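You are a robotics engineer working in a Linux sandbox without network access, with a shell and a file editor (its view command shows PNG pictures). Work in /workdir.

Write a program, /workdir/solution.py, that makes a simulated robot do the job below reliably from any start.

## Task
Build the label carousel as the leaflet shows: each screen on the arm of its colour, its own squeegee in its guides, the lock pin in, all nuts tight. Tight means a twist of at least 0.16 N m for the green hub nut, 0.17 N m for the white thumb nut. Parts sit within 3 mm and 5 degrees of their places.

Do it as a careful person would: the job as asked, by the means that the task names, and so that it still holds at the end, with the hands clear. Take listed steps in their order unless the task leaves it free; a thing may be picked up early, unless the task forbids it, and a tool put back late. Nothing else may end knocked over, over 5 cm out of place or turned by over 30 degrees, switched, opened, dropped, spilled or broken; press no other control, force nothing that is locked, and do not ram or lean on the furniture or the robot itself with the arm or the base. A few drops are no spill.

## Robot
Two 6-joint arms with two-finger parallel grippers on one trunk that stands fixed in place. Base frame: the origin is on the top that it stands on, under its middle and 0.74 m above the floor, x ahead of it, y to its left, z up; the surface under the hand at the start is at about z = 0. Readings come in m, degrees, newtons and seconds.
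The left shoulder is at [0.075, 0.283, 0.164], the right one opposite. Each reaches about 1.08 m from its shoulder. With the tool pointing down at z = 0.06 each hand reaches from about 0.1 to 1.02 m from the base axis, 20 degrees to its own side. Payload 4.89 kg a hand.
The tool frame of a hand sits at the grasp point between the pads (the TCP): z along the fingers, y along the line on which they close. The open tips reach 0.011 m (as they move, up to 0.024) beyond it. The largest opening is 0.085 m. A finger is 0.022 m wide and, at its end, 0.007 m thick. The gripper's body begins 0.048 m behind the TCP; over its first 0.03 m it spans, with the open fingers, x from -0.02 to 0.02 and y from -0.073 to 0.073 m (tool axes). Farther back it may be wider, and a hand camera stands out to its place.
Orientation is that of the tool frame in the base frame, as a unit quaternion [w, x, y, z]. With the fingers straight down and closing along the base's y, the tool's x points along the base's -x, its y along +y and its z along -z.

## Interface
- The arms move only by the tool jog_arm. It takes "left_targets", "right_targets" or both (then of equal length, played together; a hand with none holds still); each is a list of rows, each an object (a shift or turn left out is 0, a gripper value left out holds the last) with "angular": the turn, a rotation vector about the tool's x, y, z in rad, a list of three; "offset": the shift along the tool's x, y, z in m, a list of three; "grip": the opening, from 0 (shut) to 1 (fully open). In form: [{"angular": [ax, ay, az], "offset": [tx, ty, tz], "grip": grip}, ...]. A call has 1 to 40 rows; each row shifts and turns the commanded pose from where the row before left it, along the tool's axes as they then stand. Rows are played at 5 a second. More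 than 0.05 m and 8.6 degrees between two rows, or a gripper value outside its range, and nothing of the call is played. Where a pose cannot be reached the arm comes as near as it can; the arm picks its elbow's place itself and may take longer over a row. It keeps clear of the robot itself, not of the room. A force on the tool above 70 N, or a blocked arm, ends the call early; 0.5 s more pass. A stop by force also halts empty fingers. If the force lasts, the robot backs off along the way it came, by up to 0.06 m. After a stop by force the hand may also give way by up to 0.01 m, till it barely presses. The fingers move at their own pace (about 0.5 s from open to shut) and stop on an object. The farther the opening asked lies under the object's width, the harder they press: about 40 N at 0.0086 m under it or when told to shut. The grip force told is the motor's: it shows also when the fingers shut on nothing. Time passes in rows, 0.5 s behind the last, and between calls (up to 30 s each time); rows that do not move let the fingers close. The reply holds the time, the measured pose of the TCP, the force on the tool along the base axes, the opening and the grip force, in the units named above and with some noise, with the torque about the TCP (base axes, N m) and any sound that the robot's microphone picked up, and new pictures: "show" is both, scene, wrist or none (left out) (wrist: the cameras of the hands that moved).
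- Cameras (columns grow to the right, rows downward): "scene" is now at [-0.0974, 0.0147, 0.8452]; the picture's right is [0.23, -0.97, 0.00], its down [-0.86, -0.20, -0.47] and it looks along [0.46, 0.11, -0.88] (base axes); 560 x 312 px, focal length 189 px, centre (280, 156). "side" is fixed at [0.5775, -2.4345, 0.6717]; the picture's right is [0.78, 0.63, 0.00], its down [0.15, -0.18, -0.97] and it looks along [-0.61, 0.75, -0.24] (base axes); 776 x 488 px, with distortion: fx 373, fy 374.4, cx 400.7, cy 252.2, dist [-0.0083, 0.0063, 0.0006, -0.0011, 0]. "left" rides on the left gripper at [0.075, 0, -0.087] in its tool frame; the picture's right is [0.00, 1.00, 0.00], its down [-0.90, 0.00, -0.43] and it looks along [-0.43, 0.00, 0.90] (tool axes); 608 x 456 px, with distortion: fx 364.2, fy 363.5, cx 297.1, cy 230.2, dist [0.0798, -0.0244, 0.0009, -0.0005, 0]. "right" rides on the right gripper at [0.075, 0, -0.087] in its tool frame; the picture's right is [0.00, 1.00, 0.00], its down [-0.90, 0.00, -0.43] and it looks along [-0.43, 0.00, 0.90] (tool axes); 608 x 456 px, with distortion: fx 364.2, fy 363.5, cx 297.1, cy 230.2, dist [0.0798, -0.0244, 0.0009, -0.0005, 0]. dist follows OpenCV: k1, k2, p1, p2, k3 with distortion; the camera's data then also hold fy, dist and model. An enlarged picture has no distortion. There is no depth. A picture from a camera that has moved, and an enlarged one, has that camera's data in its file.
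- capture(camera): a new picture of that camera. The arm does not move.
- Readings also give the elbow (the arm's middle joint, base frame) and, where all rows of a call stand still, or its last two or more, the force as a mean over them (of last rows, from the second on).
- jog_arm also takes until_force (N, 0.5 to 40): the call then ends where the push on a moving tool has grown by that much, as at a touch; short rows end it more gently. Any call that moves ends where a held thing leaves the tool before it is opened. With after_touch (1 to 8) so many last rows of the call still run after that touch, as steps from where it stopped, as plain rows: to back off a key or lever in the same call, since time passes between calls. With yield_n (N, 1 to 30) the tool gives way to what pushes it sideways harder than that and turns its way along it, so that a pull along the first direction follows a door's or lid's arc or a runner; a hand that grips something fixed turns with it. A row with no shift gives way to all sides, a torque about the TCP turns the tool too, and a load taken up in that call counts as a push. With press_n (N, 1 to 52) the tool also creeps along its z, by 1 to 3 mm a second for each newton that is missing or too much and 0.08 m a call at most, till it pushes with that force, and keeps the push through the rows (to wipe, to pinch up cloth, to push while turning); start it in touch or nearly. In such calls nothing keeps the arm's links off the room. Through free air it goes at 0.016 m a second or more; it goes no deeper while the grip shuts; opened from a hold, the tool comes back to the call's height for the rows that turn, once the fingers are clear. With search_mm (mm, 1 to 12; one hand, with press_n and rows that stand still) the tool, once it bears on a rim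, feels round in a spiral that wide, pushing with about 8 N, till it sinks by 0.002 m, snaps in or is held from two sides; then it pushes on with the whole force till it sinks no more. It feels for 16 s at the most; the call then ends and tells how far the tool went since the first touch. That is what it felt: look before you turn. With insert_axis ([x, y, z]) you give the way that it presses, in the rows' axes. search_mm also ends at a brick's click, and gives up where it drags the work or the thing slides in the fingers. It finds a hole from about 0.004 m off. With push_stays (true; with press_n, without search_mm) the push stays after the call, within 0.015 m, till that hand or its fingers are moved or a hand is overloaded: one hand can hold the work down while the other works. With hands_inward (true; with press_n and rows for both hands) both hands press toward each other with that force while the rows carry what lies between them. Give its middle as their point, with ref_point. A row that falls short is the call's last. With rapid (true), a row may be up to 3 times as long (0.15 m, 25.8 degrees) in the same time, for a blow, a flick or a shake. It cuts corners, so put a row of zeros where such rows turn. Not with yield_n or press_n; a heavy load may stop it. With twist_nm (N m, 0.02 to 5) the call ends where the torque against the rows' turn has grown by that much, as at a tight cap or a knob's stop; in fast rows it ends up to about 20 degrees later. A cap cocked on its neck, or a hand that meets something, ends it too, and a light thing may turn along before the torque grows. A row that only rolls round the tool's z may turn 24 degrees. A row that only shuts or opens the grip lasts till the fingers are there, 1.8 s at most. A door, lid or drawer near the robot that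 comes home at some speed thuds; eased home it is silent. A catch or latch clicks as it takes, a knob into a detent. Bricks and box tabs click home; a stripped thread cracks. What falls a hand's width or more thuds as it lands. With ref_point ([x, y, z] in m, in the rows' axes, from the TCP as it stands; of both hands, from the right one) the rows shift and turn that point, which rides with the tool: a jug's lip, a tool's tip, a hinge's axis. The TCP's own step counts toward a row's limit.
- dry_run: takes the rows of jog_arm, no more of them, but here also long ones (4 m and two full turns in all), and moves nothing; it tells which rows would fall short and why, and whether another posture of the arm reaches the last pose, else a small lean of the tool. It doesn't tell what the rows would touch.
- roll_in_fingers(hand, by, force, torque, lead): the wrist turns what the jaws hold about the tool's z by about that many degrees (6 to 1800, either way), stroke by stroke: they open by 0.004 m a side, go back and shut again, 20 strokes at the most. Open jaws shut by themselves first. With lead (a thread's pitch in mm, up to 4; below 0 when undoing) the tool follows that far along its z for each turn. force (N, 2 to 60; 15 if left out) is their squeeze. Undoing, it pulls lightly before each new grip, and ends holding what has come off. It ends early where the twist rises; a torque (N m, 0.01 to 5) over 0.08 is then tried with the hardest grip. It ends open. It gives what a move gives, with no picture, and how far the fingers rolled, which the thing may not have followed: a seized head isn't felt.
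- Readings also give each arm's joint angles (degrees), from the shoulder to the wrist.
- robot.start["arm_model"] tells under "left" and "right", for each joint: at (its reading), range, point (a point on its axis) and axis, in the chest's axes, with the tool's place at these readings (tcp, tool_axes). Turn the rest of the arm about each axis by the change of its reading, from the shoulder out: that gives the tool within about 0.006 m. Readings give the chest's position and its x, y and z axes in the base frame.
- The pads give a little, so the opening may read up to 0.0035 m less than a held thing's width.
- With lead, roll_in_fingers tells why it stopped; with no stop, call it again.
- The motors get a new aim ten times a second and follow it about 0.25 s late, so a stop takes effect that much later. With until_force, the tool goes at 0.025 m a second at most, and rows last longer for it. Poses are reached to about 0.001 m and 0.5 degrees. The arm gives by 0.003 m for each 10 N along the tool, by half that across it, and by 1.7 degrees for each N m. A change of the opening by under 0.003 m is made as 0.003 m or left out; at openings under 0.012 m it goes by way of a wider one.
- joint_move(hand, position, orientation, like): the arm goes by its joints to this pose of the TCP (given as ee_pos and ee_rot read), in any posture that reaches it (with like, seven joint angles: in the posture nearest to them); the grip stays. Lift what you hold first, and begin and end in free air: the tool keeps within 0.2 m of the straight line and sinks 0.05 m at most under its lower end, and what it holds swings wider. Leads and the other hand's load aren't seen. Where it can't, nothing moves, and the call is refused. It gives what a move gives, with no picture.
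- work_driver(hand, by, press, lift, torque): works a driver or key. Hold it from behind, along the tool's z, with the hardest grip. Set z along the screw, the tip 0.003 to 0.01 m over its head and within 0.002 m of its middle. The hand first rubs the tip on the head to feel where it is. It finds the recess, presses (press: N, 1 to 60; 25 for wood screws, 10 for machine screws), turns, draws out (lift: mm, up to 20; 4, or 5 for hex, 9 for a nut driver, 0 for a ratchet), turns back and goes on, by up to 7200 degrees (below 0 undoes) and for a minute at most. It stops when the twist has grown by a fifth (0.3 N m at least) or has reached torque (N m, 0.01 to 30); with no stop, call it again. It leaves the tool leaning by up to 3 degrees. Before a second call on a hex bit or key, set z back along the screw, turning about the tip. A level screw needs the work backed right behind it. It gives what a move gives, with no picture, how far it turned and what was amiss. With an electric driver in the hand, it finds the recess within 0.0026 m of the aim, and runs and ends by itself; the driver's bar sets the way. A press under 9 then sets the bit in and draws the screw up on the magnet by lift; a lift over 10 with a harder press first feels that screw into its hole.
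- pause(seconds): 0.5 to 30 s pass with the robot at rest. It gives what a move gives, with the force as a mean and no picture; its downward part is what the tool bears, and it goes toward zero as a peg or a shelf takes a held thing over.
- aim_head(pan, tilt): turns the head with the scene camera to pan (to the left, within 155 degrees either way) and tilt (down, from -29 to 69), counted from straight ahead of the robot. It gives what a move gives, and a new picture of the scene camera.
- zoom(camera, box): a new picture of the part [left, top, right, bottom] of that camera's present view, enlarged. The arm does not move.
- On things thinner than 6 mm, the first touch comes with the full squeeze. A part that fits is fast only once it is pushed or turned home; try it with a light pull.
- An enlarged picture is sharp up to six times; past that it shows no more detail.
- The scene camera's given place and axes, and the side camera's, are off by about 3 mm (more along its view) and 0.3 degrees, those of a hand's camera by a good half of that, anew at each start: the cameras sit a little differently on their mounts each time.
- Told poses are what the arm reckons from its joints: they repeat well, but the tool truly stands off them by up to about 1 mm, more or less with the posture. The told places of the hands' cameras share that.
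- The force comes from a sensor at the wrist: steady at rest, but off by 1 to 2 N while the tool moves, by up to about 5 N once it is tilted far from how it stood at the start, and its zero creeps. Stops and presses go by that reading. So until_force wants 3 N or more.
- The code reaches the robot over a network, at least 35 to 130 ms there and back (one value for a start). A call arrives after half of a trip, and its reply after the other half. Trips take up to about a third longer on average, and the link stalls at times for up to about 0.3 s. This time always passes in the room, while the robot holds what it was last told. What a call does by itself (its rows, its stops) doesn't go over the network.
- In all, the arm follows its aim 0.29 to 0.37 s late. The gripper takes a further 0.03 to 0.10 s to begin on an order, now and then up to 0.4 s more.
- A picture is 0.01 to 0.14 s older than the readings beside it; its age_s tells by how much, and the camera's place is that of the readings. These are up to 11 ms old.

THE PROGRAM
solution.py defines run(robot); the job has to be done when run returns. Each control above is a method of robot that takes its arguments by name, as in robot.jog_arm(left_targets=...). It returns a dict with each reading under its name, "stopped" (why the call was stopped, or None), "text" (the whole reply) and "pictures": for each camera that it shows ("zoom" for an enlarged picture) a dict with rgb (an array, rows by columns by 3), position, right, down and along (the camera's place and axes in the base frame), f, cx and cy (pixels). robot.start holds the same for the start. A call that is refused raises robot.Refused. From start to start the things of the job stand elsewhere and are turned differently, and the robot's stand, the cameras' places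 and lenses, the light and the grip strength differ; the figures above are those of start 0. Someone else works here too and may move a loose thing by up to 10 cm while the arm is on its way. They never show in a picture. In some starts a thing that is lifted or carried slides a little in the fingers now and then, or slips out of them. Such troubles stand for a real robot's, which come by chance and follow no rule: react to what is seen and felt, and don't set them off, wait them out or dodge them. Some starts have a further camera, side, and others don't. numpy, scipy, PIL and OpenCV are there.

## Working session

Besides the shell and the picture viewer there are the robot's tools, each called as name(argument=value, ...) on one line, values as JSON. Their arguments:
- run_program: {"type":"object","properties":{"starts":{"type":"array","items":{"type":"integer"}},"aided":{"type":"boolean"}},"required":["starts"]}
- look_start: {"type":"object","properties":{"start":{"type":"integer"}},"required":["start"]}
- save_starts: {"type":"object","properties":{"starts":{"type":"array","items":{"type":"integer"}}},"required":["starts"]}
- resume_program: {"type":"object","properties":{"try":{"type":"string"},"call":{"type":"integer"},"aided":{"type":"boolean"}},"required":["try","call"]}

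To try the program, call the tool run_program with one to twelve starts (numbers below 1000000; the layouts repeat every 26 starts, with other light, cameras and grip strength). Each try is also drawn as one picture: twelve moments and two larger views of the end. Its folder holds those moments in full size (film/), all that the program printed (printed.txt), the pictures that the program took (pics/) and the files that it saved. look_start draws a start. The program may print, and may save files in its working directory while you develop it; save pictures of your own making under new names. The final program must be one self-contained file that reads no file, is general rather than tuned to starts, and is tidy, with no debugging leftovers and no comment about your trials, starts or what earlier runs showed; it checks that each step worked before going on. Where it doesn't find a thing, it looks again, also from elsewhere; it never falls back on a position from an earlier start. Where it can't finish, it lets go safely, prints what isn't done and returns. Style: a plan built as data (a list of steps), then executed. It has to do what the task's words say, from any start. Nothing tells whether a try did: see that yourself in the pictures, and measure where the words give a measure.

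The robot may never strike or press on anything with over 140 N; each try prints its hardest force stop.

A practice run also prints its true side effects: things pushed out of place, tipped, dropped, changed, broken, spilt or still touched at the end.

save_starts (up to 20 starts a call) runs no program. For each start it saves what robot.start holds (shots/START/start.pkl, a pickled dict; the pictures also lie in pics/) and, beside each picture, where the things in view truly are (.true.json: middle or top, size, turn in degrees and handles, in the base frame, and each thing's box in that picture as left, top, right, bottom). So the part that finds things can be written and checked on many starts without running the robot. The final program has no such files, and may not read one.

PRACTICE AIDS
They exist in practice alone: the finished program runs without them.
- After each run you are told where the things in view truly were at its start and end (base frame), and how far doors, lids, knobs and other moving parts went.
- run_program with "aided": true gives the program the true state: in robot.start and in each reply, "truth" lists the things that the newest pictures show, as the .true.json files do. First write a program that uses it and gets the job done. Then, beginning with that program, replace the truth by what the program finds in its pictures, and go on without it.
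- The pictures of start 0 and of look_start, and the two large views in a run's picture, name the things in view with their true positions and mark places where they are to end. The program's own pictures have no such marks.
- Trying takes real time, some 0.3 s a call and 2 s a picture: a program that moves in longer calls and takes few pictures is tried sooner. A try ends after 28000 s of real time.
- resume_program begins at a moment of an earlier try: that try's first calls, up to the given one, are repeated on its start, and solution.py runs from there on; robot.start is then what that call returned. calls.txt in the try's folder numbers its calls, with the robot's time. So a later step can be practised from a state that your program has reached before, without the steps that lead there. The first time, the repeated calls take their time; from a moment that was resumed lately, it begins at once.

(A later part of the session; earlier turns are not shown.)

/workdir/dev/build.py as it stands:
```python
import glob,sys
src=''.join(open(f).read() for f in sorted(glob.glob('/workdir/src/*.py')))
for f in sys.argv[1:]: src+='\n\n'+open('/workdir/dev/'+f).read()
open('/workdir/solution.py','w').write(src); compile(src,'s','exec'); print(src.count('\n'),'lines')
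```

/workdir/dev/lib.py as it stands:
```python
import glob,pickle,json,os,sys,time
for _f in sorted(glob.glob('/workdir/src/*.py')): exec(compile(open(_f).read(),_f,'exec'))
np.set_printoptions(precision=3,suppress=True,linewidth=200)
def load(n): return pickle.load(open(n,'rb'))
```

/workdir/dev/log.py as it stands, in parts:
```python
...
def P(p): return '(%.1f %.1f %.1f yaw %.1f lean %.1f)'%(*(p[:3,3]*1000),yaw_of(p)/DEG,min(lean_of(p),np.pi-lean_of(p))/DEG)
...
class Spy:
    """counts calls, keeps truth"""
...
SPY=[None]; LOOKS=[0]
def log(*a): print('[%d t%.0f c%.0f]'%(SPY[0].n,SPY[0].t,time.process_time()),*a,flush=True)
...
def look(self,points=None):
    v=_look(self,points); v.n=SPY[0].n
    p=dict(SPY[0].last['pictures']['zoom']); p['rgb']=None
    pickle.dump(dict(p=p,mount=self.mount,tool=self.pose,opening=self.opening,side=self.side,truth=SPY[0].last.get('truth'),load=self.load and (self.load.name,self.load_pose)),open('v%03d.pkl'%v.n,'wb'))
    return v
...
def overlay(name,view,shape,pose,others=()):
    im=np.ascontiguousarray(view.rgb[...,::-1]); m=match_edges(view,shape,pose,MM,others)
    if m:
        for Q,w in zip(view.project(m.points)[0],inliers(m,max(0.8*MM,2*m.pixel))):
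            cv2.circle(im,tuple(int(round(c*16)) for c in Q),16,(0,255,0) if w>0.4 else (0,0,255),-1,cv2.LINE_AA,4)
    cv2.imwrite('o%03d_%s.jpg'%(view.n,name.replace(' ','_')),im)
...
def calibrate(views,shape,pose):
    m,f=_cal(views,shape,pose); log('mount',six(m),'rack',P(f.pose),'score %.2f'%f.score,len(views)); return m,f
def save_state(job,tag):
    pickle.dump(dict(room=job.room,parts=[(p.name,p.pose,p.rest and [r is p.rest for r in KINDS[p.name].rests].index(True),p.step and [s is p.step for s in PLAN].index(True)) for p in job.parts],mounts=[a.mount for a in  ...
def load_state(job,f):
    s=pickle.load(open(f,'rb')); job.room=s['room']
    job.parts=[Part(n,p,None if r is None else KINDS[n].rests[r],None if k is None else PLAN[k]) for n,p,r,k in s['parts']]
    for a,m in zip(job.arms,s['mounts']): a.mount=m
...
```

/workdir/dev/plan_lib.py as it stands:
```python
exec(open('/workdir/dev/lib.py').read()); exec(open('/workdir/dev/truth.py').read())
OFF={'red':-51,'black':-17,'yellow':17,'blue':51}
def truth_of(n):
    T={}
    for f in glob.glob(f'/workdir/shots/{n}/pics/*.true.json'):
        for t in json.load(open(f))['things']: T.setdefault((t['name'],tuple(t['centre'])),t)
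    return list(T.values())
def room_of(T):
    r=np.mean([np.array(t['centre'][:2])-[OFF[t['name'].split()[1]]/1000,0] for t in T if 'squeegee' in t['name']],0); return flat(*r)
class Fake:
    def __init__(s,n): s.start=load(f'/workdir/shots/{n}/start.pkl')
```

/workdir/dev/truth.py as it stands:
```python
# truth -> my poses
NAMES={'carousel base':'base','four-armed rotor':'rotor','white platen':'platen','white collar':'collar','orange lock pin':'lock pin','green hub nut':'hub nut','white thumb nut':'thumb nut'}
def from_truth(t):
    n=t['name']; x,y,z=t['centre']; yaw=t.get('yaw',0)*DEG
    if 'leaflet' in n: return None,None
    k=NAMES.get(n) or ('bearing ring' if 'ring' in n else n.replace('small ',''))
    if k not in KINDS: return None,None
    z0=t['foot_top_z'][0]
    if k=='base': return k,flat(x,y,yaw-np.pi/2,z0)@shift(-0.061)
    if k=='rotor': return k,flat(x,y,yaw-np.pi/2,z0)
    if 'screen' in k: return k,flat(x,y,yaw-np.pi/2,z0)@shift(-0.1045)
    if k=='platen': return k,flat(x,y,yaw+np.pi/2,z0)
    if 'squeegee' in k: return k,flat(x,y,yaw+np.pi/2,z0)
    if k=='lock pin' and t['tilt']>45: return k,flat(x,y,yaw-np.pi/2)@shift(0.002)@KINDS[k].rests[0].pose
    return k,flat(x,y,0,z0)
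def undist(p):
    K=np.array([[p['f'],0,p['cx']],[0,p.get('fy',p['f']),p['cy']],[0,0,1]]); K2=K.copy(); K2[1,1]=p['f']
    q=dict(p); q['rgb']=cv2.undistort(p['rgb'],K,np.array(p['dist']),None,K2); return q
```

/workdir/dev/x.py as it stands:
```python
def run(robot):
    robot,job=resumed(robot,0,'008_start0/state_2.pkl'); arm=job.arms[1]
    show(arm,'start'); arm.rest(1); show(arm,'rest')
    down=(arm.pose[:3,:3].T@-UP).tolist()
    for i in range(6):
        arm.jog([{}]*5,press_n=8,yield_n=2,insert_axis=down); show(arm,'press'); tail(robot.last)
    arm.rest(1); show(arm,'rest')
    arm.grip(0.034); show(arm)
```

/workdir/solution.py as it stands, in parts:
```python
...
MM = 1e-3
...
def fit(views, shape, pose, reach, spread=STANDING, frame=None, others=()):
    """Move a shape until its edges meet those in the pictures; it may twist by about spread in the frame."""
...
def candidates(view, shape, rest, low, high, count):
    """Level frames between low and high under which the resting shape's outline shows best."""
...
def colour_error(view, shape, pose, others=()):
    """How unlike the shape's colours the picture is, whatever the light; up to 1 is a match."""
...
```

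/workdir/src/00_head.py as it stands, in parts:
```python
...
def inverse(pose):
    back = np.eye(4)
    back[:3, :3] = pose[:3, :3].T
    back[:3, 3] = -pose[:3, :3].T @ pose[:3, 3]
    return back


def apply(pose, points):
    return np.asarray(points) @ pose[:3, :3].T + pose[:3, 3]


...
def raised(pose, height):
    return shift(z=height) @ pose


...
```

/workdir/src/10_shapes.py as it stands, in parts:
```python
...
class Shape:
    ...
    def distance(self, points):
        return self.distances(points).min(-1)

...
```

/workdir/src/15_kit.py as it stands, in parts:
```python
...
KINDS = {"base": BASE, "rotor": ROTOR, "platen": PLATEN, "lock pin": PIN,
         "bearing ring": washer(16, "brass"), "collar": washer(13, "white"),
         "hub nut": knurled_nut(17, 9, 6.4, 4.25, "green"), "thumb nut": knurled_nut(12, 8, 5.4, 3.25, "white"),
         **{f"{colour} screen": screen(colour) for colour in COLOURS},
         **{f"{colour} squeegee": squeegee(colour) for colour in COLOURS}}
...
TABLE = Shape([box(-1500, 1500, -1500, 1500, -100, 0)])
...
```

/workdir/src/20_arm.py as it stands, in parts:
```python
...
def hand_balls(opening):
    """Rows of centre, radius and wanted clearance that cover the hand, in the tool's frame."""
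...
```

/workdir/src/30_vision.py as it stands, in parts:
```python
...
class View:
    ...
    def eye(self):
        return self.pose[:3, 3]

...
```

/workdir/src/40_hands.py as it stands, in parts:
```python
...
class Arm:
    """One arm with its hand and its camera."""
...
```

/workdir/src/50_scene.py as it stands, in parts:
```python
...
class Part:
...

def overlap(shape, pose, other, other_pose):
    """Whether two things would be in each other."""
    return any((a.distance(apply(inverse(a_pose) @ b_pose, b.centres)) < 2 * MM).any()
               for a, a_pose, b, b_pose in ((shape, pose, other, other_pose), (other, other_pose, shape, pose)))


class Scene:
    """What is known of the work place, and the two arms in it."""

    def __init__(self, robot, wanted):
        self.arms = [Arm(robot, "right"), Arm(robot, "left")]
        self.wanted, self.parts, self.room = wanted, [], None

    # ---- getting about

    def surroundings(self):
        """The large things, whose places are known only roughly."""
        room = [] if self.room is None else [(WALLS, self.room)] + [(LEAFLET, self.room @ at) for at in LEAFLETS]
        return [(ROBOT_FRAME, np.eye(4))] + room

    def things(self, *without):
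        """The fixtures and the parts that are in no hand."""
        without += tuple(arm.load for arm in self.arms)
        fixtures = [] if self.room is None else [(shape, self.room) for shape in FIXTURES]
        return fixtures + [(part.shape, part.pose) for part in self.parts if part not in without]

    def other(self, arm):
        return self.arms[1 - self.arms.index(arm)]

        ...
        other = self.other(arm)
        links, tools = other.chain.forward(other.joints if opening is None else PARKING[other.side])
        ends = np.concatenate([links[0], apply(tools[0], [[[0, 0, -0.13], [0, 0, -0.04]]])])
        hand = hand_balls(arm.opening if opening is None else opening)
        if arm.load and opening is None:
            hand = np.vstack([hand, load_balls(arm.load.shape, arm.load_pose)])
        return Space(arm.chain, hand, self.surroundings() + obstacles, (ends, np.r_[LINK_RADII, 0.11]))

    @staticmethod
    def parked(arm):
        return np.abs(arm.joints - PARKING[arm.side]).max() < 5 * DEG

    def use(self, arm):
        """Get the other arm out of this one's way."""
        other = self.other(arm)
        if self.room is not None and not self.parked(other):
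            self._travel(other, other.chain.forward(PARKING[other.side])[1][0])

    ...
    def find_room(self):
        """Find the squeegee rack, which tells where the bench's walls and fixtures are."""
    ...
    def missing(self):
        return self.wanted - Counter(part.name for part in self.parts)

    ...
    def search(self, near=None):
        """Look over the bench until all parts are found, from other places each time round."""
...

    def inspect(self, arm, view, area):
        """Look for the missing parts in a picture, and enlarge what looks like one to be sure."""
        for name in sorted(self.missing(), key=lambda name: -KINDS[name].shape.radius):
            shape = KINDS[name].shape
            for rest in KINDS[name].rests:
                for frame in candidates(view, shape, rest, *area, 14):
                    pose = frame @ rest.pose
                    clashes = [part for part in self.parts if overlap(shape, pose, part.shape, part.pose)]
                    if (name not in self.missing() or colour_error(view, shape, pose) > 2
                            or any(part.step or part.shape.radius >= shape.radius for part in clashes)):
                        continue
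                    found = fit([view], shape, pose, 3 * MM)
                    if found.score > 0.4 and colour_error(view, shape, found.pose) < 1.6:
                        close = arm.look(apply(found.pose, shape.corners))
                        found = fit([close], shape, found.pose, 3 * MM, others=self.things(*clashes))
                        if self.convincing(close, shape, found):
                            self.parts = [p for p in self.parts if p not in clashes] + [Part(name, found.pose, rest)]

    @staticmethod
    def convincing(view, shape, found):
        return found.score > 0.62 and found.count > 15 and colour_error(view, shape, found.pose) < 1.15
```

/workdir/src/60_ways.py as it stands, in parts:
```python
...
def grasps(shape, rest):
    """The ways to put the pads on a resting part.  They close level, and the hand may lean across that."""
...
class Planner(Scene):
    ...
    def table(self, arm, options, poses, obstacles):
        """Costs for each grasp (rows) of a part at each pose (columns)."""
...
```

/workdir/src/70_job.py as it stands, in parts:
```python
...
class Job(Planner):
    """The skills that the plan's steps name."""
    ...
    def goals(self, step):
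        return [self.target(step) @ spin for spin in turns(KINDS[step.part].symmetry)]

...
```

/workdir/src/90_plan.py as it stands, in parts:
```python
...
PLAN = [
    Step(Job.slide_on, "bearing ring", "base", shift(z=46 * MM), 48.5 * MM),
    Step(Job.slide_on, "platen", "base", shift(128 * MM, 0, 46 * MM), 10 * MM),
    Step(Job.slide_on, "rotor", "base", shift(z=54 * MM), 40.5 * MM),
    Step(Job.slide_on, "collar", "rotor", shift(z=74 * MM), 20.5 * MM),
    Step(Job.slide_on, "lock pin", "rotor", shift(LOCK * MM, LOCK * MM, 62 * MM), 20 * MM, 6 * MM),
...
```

resume_program(try="008_start0", call=111, aided=true)

```text
start 0: the program ran to its end; ended at 215 s after 9 calls; force stops 0; side effects: none; picture: runs/009_start0/film.png
truly, at the start (base frame, m): carousel base middle [0.339, 0.26, 0.047], turned -90.0 degrees; white platen middle [0.379, 0.152, 0.006], turned -81.0 degrees; four-armed rotor middle [0.4, 0.498, 0.017], turned -90.0 degrees; white collar middle [0.621, -0.036, 0.004], turned 137.0 degrees; yellow screen middle [0.523, 0.124, 0.014], turned 3.0 degrees; small yellow squeegee middle [0.517, -0.019, 0.033], turned -90.0 degrees; red screen middle [0.27, 0.367, 0.014], turned 90.0 degrees; small red squeegee middle [0.449, -0.019, 0.033], turned -90.0 degrees; blue screen middle [0.528, 0.404, 0.014], turned 179.0 degrees; small blue squeegee middle [0.551, -0.019, 0.033], turned -90.0 degrees; black screen middle [0.275, 0.117, 0.014], turned 0.0 degrees; small black squeegee middle [0.483, -0.019, 0.033], turned -90.0 degrees; orange lock pin middle [0.556, 0.262, 0.007], turned 24.0 degrees; green hub nut middle [0.14, 0.128, 0.008], turned 28.0 degrees; white thumb nut middle [0.54, -0.114, 0.008], turned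 53.0 degrees; carousel leaflet middle [0.692, 0.26, 0.133], turned -90.0 degrees
truly, at the end (base frame, m): carousel base middle [0.339, 0.26, 0.047], turned -90.0 degrees; white platen middle [0.272, 0.26, 0.052], turned -90.0 degrees; four-armed rotor middle [0.4, 0.26, 0.071], turned -83.0 degrees; white collar middle [0.621, -0.036, 0.004], turned 137.0 degrees; yellow screen middle [0.523, 0.124, 0.014], turned 3.0 degrees; small yellow squeegee middle [0.517, -0.019, 0.033], turned -90.0 degrees; red screen middle [0.27, 0.367, 0.014], turned 90.0 degrees; small red squeegee middle [0.449, -0.019, 0.033], turned -90.0 degrees; blue screen middle [0.528, 0.404, 0.014], turned 179.0 degrees; small blue squeegee middle [0.551, -0.019, 0.033], turned -90.0 degrees; black screen middle [0.275, 0.117, 0.014], turned 0.0 degrees; small black squeegee middle [0.483, -0.019, 0.033], turned -90.0 degrees; orange lock pin middle [0.556, 0.262, 0.007], turned 24.0 degrees; green hub nut middle [0.14, 0.128, 0.008], turned 28.0 degrees; white thumb nut middle [0.54, -0.114, 0.008], turned 53.0 degrees; carousel leaflet middle [0.692, 0.26, 0.133], turned -90.0 degrees
truly, parts that move: light switch rocker turns from -7 (shut) to 7 (open) degrees: 7 at the start, 7 to 7 on the way, 7 at the end
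[0 t0 c1] start (401.1 257.2 132.1 yaw -105.4 lean 11.6) open 23.1 F [ 0.   0.2 -2.8] M [-0.06, -0.01, 0.02] q6 87
[1 t201 c1] rest (401.1 257.2 132.1 yaw -105.4 lean 11.6) open 23.1 F [-0.1  0.2 -2.7] M [-0.07, -0.01, 0.01] q6 87
[2 t203 c1] press (401.4 257.5 118.2 yaw -105.4 lean 11.6) open 23.1 F [ 0.4  0.1 -2.6] M [-0.05, 0.07, 0.06] q6 87
      > left joints allow a turn about the tool's z of: [260.0, -80.0]
[3 t205 c1] press (400.5 257.2 109.5 yaw -105.4 lean 11.8) open 22.1 F [-1.6  2.  -2.4] M [0.09, 0.05, 0.04] q6 87
      > left joints allow a turn about the tool's z of: [260.0, -80.0]
[4 t206 c1] press (400.3 257.6 95.9 yaw -105.4 lean 12.0) open 22.1 F [-2.   4.3 -1.1] M [0.0, 0.05, 0.04] q6 87
      > left joints allow a turn about the tool's z of: [260.0, -80.0]
[5 t208 c1] press (400.3 257.8 88.8 yaw -105.4 lean 11.8) open 22.1 F [-3.2  1.7  9.2] M [-0.07, 0.07, 0.04] q6 87
      > left joints allow a turn about the tool's z of: [260.0, -80.0]
[6 t210 c1] press (400.2 257.7 88.8 yaw -105.3 lean 11.9) open 22.1 F [1.  1.7 4.7] M [-0.07, 0.06, 0.04] q6 87
      > left joints allow a turn about the tool's z of: [260.0, -80.0]
[7 t212 c1] press (400.2 257.7 88.8 yaw -105.3 lean 11.9) open 22.1 F [1.3 1.6 4.6] M [-0.03, 0.05, 0.04] q6 87
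      > left joints allow a turn about the tool's z of: [260.0, -80.0]
[8 t213 c1] rest (400.2 257.7 88.8 yaw -105.3 lean 11.9) open 22.1 F [1.  1.5 4.6] M [-0.03, 0.04, 0.03] q6 87
[9 t215 c1]  (400.1 257.7 88.8 yaw -105.4 lean 11.8) open 34.0 F [ 0.4  0.1 -0.5] M [0.0, 0.05, 0.04] q6 87
```

```bash
cd /workdir && cat > dev/t4.py <<'E'
exec(open('/workdir/dev/plan_lib.py').read()); exec(open('/workdir/dev/log.py').read().split('_look=Arm.look')[0]); exec('def load_state'+open('/workdir/dev/log.py').read().split('def load_state')[1].split('def resumed')[0])
job=Job(Fake(0),Counter()); load_state(job,'/workdir/runs/008_start0/state_4.pkl')
part=job.part('lock pin'); step=PLAN[4]
gs=list(grasps(part.shape,part.rest)); print(len(gs))
for arm in job.arms:
    t=job.table(arm,gs,[part.pose],job.things(part)); print(arm.side,[(P(part.pose@g.tool),round(c,2)) for g,c in zip(gs,t[:,0]) if np.isfinite(c)])
    t=job.table(arm,gs,[raised(g,step.short) for g in job.goals(step)],job.things(part)); print(np.isfinite(t).sum(1))
def why(arm,tool,opening,obst):
    for sh,po in job.surroundings()+obst+[(TABLE,np.eye(4))]:
        b=hand_balls(opening); d=sh.distance(apply(inverse(po)@tool,b[:,:3]))-b[:,3]-b[:,4]
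        if d.min()<0.003: print('   ',[k for k in KINDS if KINDS[k].shape is sh],sh.high*1e3,d.min()*1e3,b[d.argmin()]*1e3)
for g in gs:
    print(P(part.pose@g.tool)); why(job.arms[1],part.pose@g.tool,0.024,job.things(part))
E
python3 dev/t4.py
```

```text
14
right [('(561.4 254.9 28.1 yaw -64.2 lean 24.0)', np.float64(1.15)), ('(561.4 254.9 28.1 yaw 115.8 lean 24.0)', np.float64(1.23))]
[4 3 1 0 0 0 0 0 0 0 0 3 5 5]
left [('(561.4 254.9 28.1 yaw -64.2 lean 24.0)', np.float64(1.16)), ('(561.4 254.9 28.1 yaw 115.8 lean 24.0)', np.float64(1.09))]
[6 5 2 0 0 0 0 0 0 0 0 3 5 6]
(568.3 240.7 24.6 yaw -64.2 lean 54.0)
    [] [192. 210. 265.] -43.151113452811224 [ 82.   0. -99.  24.   4.]
    [] [1500. 1500.    0.] -11.521761331928008 [ 82.   0. -99.  24.   4.]
(567.6 242.1 26.4 yaw -64.2 lean 45.0)
    [] [192. 210. 265.] -42.331303910619205 [ 82.   0. -99.  24.   4.]
    [] [1500. 1500.    0.] 1.1473271153136615 [11.   19.   23.83  0.    0.6 ]
(565.7 246.1 28.1 yaw -64.2 lean 24.0)
    [] [192. 210. 265.] -17.901088474626274 [ 82.   0. -99.  24.   4.]
    [] [1500. 1500.    0.] 1.2198903877190976 [11.   19.   23.83  0.    0.6 ]
(563.6 250.5 25.7 yaw -64.2 lean 0.0)
    [] [192. 210. 265.] -4.972427866036031 [  7.   -52.6  -60.16  13.     4.  ]
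    [] [1500. 1500.    0.] 1.248395405293163 [-11.    19.    23.83   0.     0.6 ]
(561.4 254.9 28.1 yaw -64.2 lean 24.0)
    [] [192. 210. 265.] 2.910034546438782 [  7.   -44.2  -41.32  13.     4.  ]
    [] [1500. 1500.    0.] 1.2188091170089073 [-11.    19.    23.83   0.     0.6 ]
(559.5 258.9 26.4 yaw -64.2 lean 45.0)
    ['rotor'] [77. 77. 33.] -2.595913264782675 [ -7.    52.6  -60.16  13.     4.  ]
    [] [1500. 1500.    0.] 1.1472765323977432 [-11.    19.    23.83   0.     0.6 ]
(558.8 260.3 24.6 yaw -64.2 lean 54.0)
    [] [192. 210. 265.] 2.4889894920404183 [ -6.   -37.   -25.17   9.     3.  ]
    ['rotor'] [77. 77. 33.] -3.96881072592626 [ -7.    52.6  -60.16  13.     4.  ]
    [] [1500. 1500.    0.] 1.1058546597777392 [-11.    19.    23.83   0.     0.6 ]
(558.8 260.3 24.6 yaw 115.8 lean 54.0)
    [] [192. 210. 265.] 2.4889894920404134 [  6.    37.   -25.17   9.     3.  ]
    ['rotor'] [77. 77. 33.] -3.968810725926213 [  7.   -52.6  -60.16  13.     4.  ]
    ['blue screen'] [178.  42.  27.] -25.026006165129957 [ 82.   0. -99.  24.   4.]
    [] [1500. 1500.    0.] -11.550290535133279 [ 82.   0. -99.  24.   4.]
(559.5 258.9 26.4 yaw 115.8 lean 45.0)
    ['rotor'] [77. 77. 33.] -2.595913264782675 [  7.   -52.6  -60.16  13.     4.  ]
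    ['blue screen'] [178.  42.  27.] -5.1976950476591535 [ 82.   0. -99.  24.   4.]
    [] [1500. 1500.    0.] 1.1472765323977432 [ 11.   -19.    23.83   0.     0.6 ]
(561.4 254.9 28.1 yaw 115.8 lean 24.0)
    [] [192. 210. 265.] 2.910034546438858 [ -7.    44.2  -41.32  13.     4.  ]
    [] [1500. 1500.    0.] 1.2188091170089073 [ 11.   -19.    23.83   0.     0.6 ]
(563.6 250.5 25.7 yaw 115.8 lean 0.0)
    [] [192. 210. 265.] -4.972427866036024 [ -7.    52.6  -60.16  13.     4.  ]
    [] [1500. 1500.    0.] 1.248395405293163 [ 11.   -19.    23.83   0.     0.6 ]
(565.7 246.1 28.1 yaw 115.8 lean 24.0)
    [] [192. 210. 265.] -16.320883704764423 [ -7.    52.6  -60.16  13.     4.  ]
    [] [1500. 1500.    0.] 1.2198903877190976 [-11.   -19.    23.83   0.     0.6 ]
(567.6 242.1 26.4 yaw 115.8 lean 45.0)
    [] [192. 210. 265.] -28.456548740708396 [ -7.    52.6  -60.16  13.     4.  ]
    [] [1500. 1500.    0.] 1.1473271153136615 [-11.   -19.    23.83   0.     0.6 ]
(568.3 240.7 24.6 yaw 115.8 lean 54.0)
    [] [192. 210. 265.] -31.447734083509815 [ -7.    52.6  -60.16  13.     4.  ]
    [] [1500. 1500.    0.] 1.1054616007943503 [-11.   -19.    23.83   0.     0.6 ]
```

```bash
cd /workdir
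cat > dev/r2.py <<'E'
def run(robot):
    robot=SPY[0]=Spy(robot)
    job = Job(robot, Counter(["base"] + [step.part for step in PLAN]))
    try:
        job.find_room(); log('room',P(job.room))
        for arm in job.arms: job.calibrate(arm)
        job.search()
    except Exception: print(traceback.format_exc())
    save_state(job,0)
E
python3 - <<'E'
def sub(f,a,b):
    s=open(f).read(); assert s.count(a)==1,(f,a,s.count(a)); open(f,'w').write(s.replace(a,b))
s=open('/workdir/src/50_scene.py').read()
i=s.index('    def inspect('); j=s.index('    @staticmethod\n    def convincing')
s=s[:i]+'''    def inspect(self, arm, view, area):
        """Look for the missing parts in a picture, and enlarge what looks like one to be sure."""
        guesses = []
        for name in self.missing():
            shape = KINDS[name].shape
            for rest in KINDS[name].rests:
                for frame in candidates(view, shape, rest, *area, 14):
                    if colour_error(view, shape, frame @ rest.pose) < 2:
                        found = fit([view], shape, frame @ rest.pose, 3 * MM)
                        error = colour_error(view, shape, found.pose)
                        if found.score > 0.45 and error < 1.6:
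                            guesses.append((found.score - 0.2 * error, Part(name, found.pose, rest)))
        for _, guess in sorted(guesses, key=lambda guess: -guess[0]):
            clashes = [part for part in self.parts if overlap(guess, part)]
            if guess.name in self.missing() and all(
                    not part.step and part.shape.radius < 0.7 * guess.shape.radius for part in clashes):
                close = arm.look(apply(guess.pose, guess.shape.corners))
                found = fit([close], guess.shape, guess.pose, 3 * MM, others=self.things(*clashes))
                if self.convincing(close, guess.shape, found):
                    guess.pose = found.pose
                    self.parts = [part for part in self.parts if part not in clashes] + [guess]

'''+s[j:]
i=s.index('def overlap('); j=s.index('class Scene')
s=s[:i]+'''def overlap(one, another):
    """Whether two parts would be in each other."""
    return any((a.shape.distance(apply(inverse(a.pose) @ b.pose, b.shape.centres)) < 2 * MM).any()
               for a, b in ((one, another), (another, one)))


'''+s[j:]
open('/workdir/src/50_scene.py','w').write(s)
E
python3 dev/build.py log.py r2.py
```

```text
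1421 lines
```

run_program(starts=[1,2,4,6,8,13,14,17,18,19], aided=true)

```text
start 1: the program ran to its end; ended at 98 s after 44 calls; force stops 0; side effects: none; picture: runs/010_start1/film.png
truly, at the start (base frame, m): carousel base middle [0.265, 0.21, 0.047], turned -91.0 degrees; white platen middle [0.344, 0.093, 0.006], turned -93.0 degrees; brass bearing ring middle [0.253, -0.134, 0.004], turned -143.0 degrees; four-armed rotor middle [0.421, 0.426, 0.017], turned -5.0 degrees; yellow screen middle [0.475, 0.067, 0.014], turned 0.0 degrees; small yellow squeegee middle [0.467, -0.069, 0.033], turned -90.0 degrees; red screen middle [0.233, 0.404, 0.014], turned 117.0 degrees; small red squeegee middle [0.399, -0.069, 0.033], turned -90.0 degrees; blue screen middle [0.455, 0.25, 0.014], turned -177.0 degrees; small blue squeegee middle [0.501, -0.069, 0.033], turned -90.0 degrees; black screen middle [0.24, 0.066, 0.014], turned -3.0 degrees; small black squeegee middle [0.433, -0.069, 0.033], turned -90.0 degrees; green hub nut middle [0.508, -0.15, 0.008], turned 109.0 degrees; white thumb nut middle [0.058, 0.16, 0.008], turned -122.0 degrees; carousel leaflet middle [0.64, 0.225, 0.133], turned -91.0 degrees; exposure tube middle [0.365, -0.14, 0.02], turned -90.0 degrees
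truly, at the end (base frame, m): carousel base middle [0.265, 0.21, 0.047], turned -91.0 degrees; white platen middle [0.344, 0.093, 0.006], turned -93.0 degrees; brass bearing ring middle [0.253, -0.134, 0.004], turned -143.0 degrees; four-armed rotor middle [0.421, 0.426, 0.017], turned -5.0 degrees; yellow screen middle [0.475, 0.067, 0.014], turned 0.0 degrees; small yellow squeegee middle [0.467, -0.069, 0.033], turned -90.0 degrees; red screen middle [0.233, 0.404, 0.014], turned 117.0 degrees; small red squeegee middle [0.399, -0.069, 0.033], turned -90.0 degrees; blue screen middle [0.455, 0.25, 0.014], turned -177.0 degrees; small blue squeegee middle [0.501, -0.069, 0.033], turned -90.0 degrees; black screen middle [0.24, 0.066, 0.014], turned -3.0 degrees; small black squeegee middle [0.433, -0.069, 0.033], turned -90.0 degrees; green hub nut middle [0.508, -0.15, 0.008], turned 109.0 degrees; white thumb nut middle [0.058, 0.16, 0.008], turned -122.0 degrees; exposure tube middle [0.365, -0.14, 0.02], turned -90.0 degrees; exposure tube middle [0.365, -0.178, 0.02], turned -90.0 degrees
[2 t3 c2] room (449.2 -68.4 0.0 yaw 0.2 lean 0.0)
[13 t33 c4] mount [-0.91  0.18 -3.22 -0.11 -0.05  0.28] rack (449.6 -69.3 -0.0 yaw -0.1 lean 0.1) score 0.90 5
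[25 t69 c6] mount [ 1.1   1.33  0.02 -0.1  -0.02  0.09] rack (449.9 -69.2 -0.0 yaw -0.0 lean 0.1) score 0.91 5
[28 t79 c19]   check bearing ring (252.9 -134.8 -0.0 yaw 0.0 lean 0.0) score 0.98 n 163 col 0.07 OK pic 28
[29 t79 c19]   check red screen (139.4 355.8 -0.2 yaw 27.0 lean 0.1) score 0.94 n 428 col 0.23 OK pic 29
[30 t79 c19]   check collar (133.3 -4.7 -0.0 yaw -0.0 lean 0.0) score 0.99 n 144 col 0.15 OK pic 30
[31 t79 c19]   check yellow screen (474.6 171.4 -0.2 yaw -90.0 lean 0.0) score 0.93 n 450 col 0.41 OK pic 31
[32 t79 c19]   check blue screen (460.2 144.8 -0.2 yaw 93.2 lean 0.1) score 0.96 n 332 col 0.51 OK pic 32
[33 t79 c19]   check platen (343.4 92.6 -0.1 yaw 177.4 lean 0.0) score 0.99 n 274 col 0.21 OK pic 33
[34 t79 c20]   check black screen (245.3 170.1 -0.2 yaw -93.0 lean 0.0) score 0.94 n 459 col 0.38 OK pic 34
[35 t79 c20]   check rotor (421.0 425.1 -0.0 yaw -95.3 lean 0.0) score 0.85 n 107 col 0.20 OK pic 35
[36 t79 c20]   check base (325.7 207.6 -0.3 yaw 178.8 lean 0.1) score 0.76 n 314 col 0.20 OK pic 36
[37 t79 c20]   check lock pin (83.4 82.9 7.0 yaw 41.0 lean 90.0) score 0.79 n 76 col 0.54 OK pic 37
[38 t79 c21]   check thumb nut (342.1 16.5 -0.0 yaw 0.0 lean 0.0) score 0.96 n 130 col 0.41 OK pic 38
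[39 t79 c21]   check thumb nut (400.2 2.5 -0.0 yaw 0.0 lean 0.0) score 0.96 n 130 col 0.63 OK pic 39
[40 t79 c21]   check thumb nut (58.0 159.1 -0.0 yaw 0.0 lean 0.0) score 0.96 n 130 col 0.58 OK pic 40
[41 t79 c21]   check thumb nut (169.3 -205.7 -0.0 yaw 0.0 lean 0.0) score 0.97 n 131 col 0.75 OK pic 41
[44 t98 c21]   check hub nut (507.9 -150.7 -0.0 yaw -0.0 lean 0.0) score 0.93 n 156 col 0.70 OK pic 44
[44 t98 c21] STATE 0

start 2: the program ran to its end; ended at 131 s after 67 calls; force stops 0; side effects: none; picture: runs/010_start2/film.png
truly, at the start (base frame, m): carousel base middle [0.313, 0.459, 0.047], turned -88.0 degrees; white platen middle [0.364, 0.318, 0.006], turned -92.0 degrees; brass bearing ring middle [0.096, 0.279, 0.004], turned 24.0 degrees; four-armed rotor middle [0.378, 0.7, 0.017], turned -168.0 degrees; white collar middle [0.258, 0.116, 0.004], turned 124.0 degrees; yellow screen middle [0.516, 0.326, 0.014], turned 9.0 degrees; small yellow squeegee middle [0.517, 0.181, 0.033], turned -90.0 degrees; red screen middle [0.165, 0.621, 0.014], turned 166.0 degrees; small red squeegee middle [0.449, 0.181, 0.033], turned -90.0 degrees; blue screen middle [0.533, 0.599, 0.014], turned -178.0 degrees; small blue squeegee middle [0.551, 0.181, 0.033], turned -90.0 degrees; black screen middle [0.216, 0.289, 0.014], turned 78.0 degrees; small black squeegee middle [0.483, 0.181, 0.033], turned -90.0 degrees; orange lock pin middle [0.436, 0.565, 0.007], turned 0.0 degrees; green hub nut middle [0.469, 0.483, 0.008], turned 59.0 degrees; white thumb nut middle [0.615, 0.198, 0.008], turned -158.0 degrees
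truly, at the end (base frame, m): carousel base middle [0.313, 0.459, 0.047], turned -88.0 degrees; white platen middle [0.364, 0.318, 0.006], turned -92.0 degrees; four-armed rotor middle [0.378, 0.7, 0.017], turned -168.0 degrees; yellow screen middle [0.516, 0.326, 0.014], turned 9.0 degrees; small yellow squeegee middle [0.517, 0.181, 0.033], turned -90.0 degrees; red screen middle [0.165, 0.621, 0.014], turned 166.0 degrees; small red squeegee middle [0.449, 0.181, 0.033], turned -90.0 degrees; blue screen middle [0.533, 0.599, 0.014], turned -178.0 degrees; small blue squeegee middle [0.551, 0.181, 0.033], turned -90.0 degrees; black screen middle [0.216, 0.289, 0.014], turned 78.0 degrees; small black squeegee middle [0.483, 0.181, 0.033], turned -90.0 degrees; orange lock pin middle [0.436, 0.565, 0.007], turned 0.0 degrees; green hub nut middle [0.469, 0.483, 0.008], turned 59.0 degrees; white thumb nut middle [0.401, 0.253, 0.008], turned -97.0 degrees; white thumb nut middle [0.149, 0.148, 0.008], turned -5.0 degrees; framed glass middle [0.445, -0.47, 0.006], turned 0.0 degrees
ng (615.0 200.9 0.0 yaw -0.0 lean 0.0) score 0.32 n 53 col 0.96 no pic 36
[37 t82 c20]   check thumb nut (615.3 197.5 -0.0 yaw 0.0 lean 0.0) score 0.96 n 131 col 0.87 OK pic 37
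[38 t82 c20]   check bearing ring (152.0 147.9 0.0 yaw -0.0 lean 0.0) score 0.24 n 40 col 1.19 no pic 38
[39 t82 c20]   check thumb nut (238.5 -13.7 -0.0 yaw -0.0 lean 0.0) score 0.59 n 5 col 1.40 no pic 39
[42 t100 c25]   check yellow screen (500.0 428.5 -0.1 yaw -81.5 lean 0.0) score 0.96 n 383 col 0.39 OK pic 42
[43 t100 c26]   check blue screen (537.2 493.9 -0.1 yaw 92.0 lean 0.0) score 0.92 n 522 col 0.40 OK pic 43
[44 t100 c26]   check red screen (140.5 519.7 -0.3 yaw 76.4 lean 0.2) score 0.93 n 444 col 0.37 OK pic 44
[45 t100 c26]   check lock pin (436.5 565.9 7.0 yaw 89.2 lean 90.0) score 0.76 n 65 col 0.53 OK pic 45
[46 t100 c26]   check rotor (378.3 699.7 -0.1 yaw 102.2 lean 0.1) score 0.85 n 643 col 0.38 OK pic 46
[47 t100 c27]   check thumb nut (749.1 640.6 -0.0 yaw 0.0 lean 0.0) score 0.39 n 43 col 1.21 no pic 47
[48 t100 c27]   check bearing ring (790.6 471.3 -0.0 yaw 0.0 lean 0.0) score 0.38 n 63 col 0.97 no pic 48
[49 t100 c27]   check bearing ring (712.9 411.6 -0.0 yaw 0.0 lean 0.0) score 0.29 n 49 col 1.34 no pic 49
[52 t111 c28]   check bearing ring (386.4 566.3 -0.0 yaw -0.0 lean 0.0) score 0.45 n 43 col 0.79 no pic 52
[53 t111 c28]   check thumb nut (106.6 464.2 0.0 yaw 0.0 lean 0.0) score 0.51 n 68 col 1.24 no pic 53
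[54 t111 c28]   check thumb nut (7.4 462.8 0.0 yaw 0.0 lean 0.0) score 0.33 n 45 col 1.37 no pic 54
[57 t119 c30]   check bearing ring (684.6 484.5 -0.0 yaw -0.0 lean 0.0) score 0.45 n 73 col 1.20 no pic 57
[58 t119 c30]   check bearing ring (770.5 355.6 -0.0 yaw 0.0 lean 0.0) score 0.36 n 61 col 1.29 no pic 58
[59 t119 c30]   check thumb nut (744.1 327.2 -0.0 yaw -0.0 lean 0.0) score 0.40 n 54 col 2.84 no pic 59
[60 t119 c30]   check thumb nut (711.6 378.7 0.0 yaw 0.0 lean 0.0) score 0.46 n 62 col 1.28 no pic 60
[61 t119 c30]   check thumb nut (743.4 389.8 -0.0 yaw 0.0 lean 0.0) score 0.43 n 58 col 1.32 no pic 61
[62 t119 c30]   check bearing ring (697.1 306.7 -0.0 yaw -0.0 lean 0.0) score 0.28 n 48 col 1.30 no pic 62
[63 t119 c30]   check thumb nut (612.8 351.4 0.0 yaw 0.0 lean 0.0) score 0.46 n 59 col 1.09 no pic 63
[66 t130 c32]   check bearing ring (95.7 278.4 -0.1 yaw -0.0 lean 0.0) score 0.96 n 149 col 0.29 OK pic 66
[67 t130 c32]   check thumb nut (148.8 147.0 -0.0 yaw 0.0 lean 0.0) score 0.96 n 129 col 0.52 OK pic 67
[67 t130 c32] STATE 0

start 4: the program ran to its end; ended at 114 s after 50 calls; force stops 0; side effects: none; picture: runs/010_start4/film.png
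truly, at the start (base frame, m): carousel base middle [0.348, 0.262, 0.047], turned -90.0 degrees; white platen middle [0.142, 0.285, 0.006], turned -166.0 degrees; brass bearing ring middle [0.399, 0.157, 0.004], turned 36.0 degrees; four-armed rotor middle [0.4, 0.498, 0.017], turned -90.0 degrees; yellow screen middle [0.513, 0.121, 0.014], turned 1.0 degrees; small yellow squeegee middle [0.517, -0.019, 0.033], turned -90.0 degrees; red screen middle [0.238, 0.429, 0.014], turned 171.0 degrees; small red squeegee middle [0.449, -0.019, 0.033], turned -90.0 degrees; blue screen middle [0.525, 0.403, 0.014], turned 180.0 degrees; small blue squeegee middle [0.551, -0.019, 0.033], turned -90.0 degrees; black screen middle [0.284, 0.07, 0.014], turned 3.0 degrees; small black squeegee middle [0.483, -0.019, 0.033], turned -90.0 degrees; white thumb nut middle [0.498, 0.261, 0.008], turned 119.0 degrees; carousel leaflet middle [0.68, 0.263, 0.133], turned -90.0 degrees; exposure tube middle [0.415, -0.09, 0.02], turned -90.0 degrees; exposure tube middle [0.415, -0.128, 0.02], turned -90.0 degrees
truly, at the end (base frame, m): carousel base middle [0.348, 0.262, 0.047], turned -90.0 degrees; white platen middle [0.142, 0.285, 0.006], turned -166.0 degrees; brass bearing ring middle [0.399, 0.157, 0.004], turned 36.0 degrees; four-armed rotor middle [0.4, 0.498, 0.017], turned -90.0 degrees; white collar middle [0.159, 0.156, 0.004], turned 106.0 degrees; yellow screen middle [0.513, 0.121, 0.014], turned 1.0 degrees; small yellow squeegee middle [0.517, -0.019, 0.033], turned -90.0 degrees; red screen middle [0.238, 0.429, 0.014], turned 171.0 degrees; small red squeegee middle [0.449, -0.019, 0.033], turned -90.0 degrees; blue screen middle [0.525, 0.403, 0.014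], turned 180.0 degrees; small blue squeegee middle [0.551, -0.019, 0.033], turned -90.0 degrees; black screen middle [0.284, 0.07, 0.014], turned 3.0 degrees; small black squeegee middle [0.483, -0.019, 0.033], turned -90.0 degrees; green hub nut middle [0.098, 0.13, 0.008], turned -179.0 degrees; white thumb nut middle [0.498, 0.261, 0.008], turned 119.0 degrees; exposure box leaflet middle [0.692, -0.4, 0.133], turned -90.0 degrees
[2 t3 c2] room (496.4 -20.5 0.0 yaw 0.2 lean 0.0)
[13 t32 c3] mount [ 0.86  0.59 -3.26 -0.25 -0.08  0.25] rack (499.4 -19.5 -0.1 yaw -0.1 lean 0.1) score 0.90 5
[25 t68 c6] mount [ 0.28 -2.25 -0.71  0.   -0.23 -0.06] rack (500.1 -18.9 -0.0 yaw 0.2 lean 0.0) score 0.90 5
[28 t78 c19]   check yellow screen (511.0 226.6 -0.2 yaw -89.0 lean 0.0) score 0.93 n 464 col 0.39 OK pic 28
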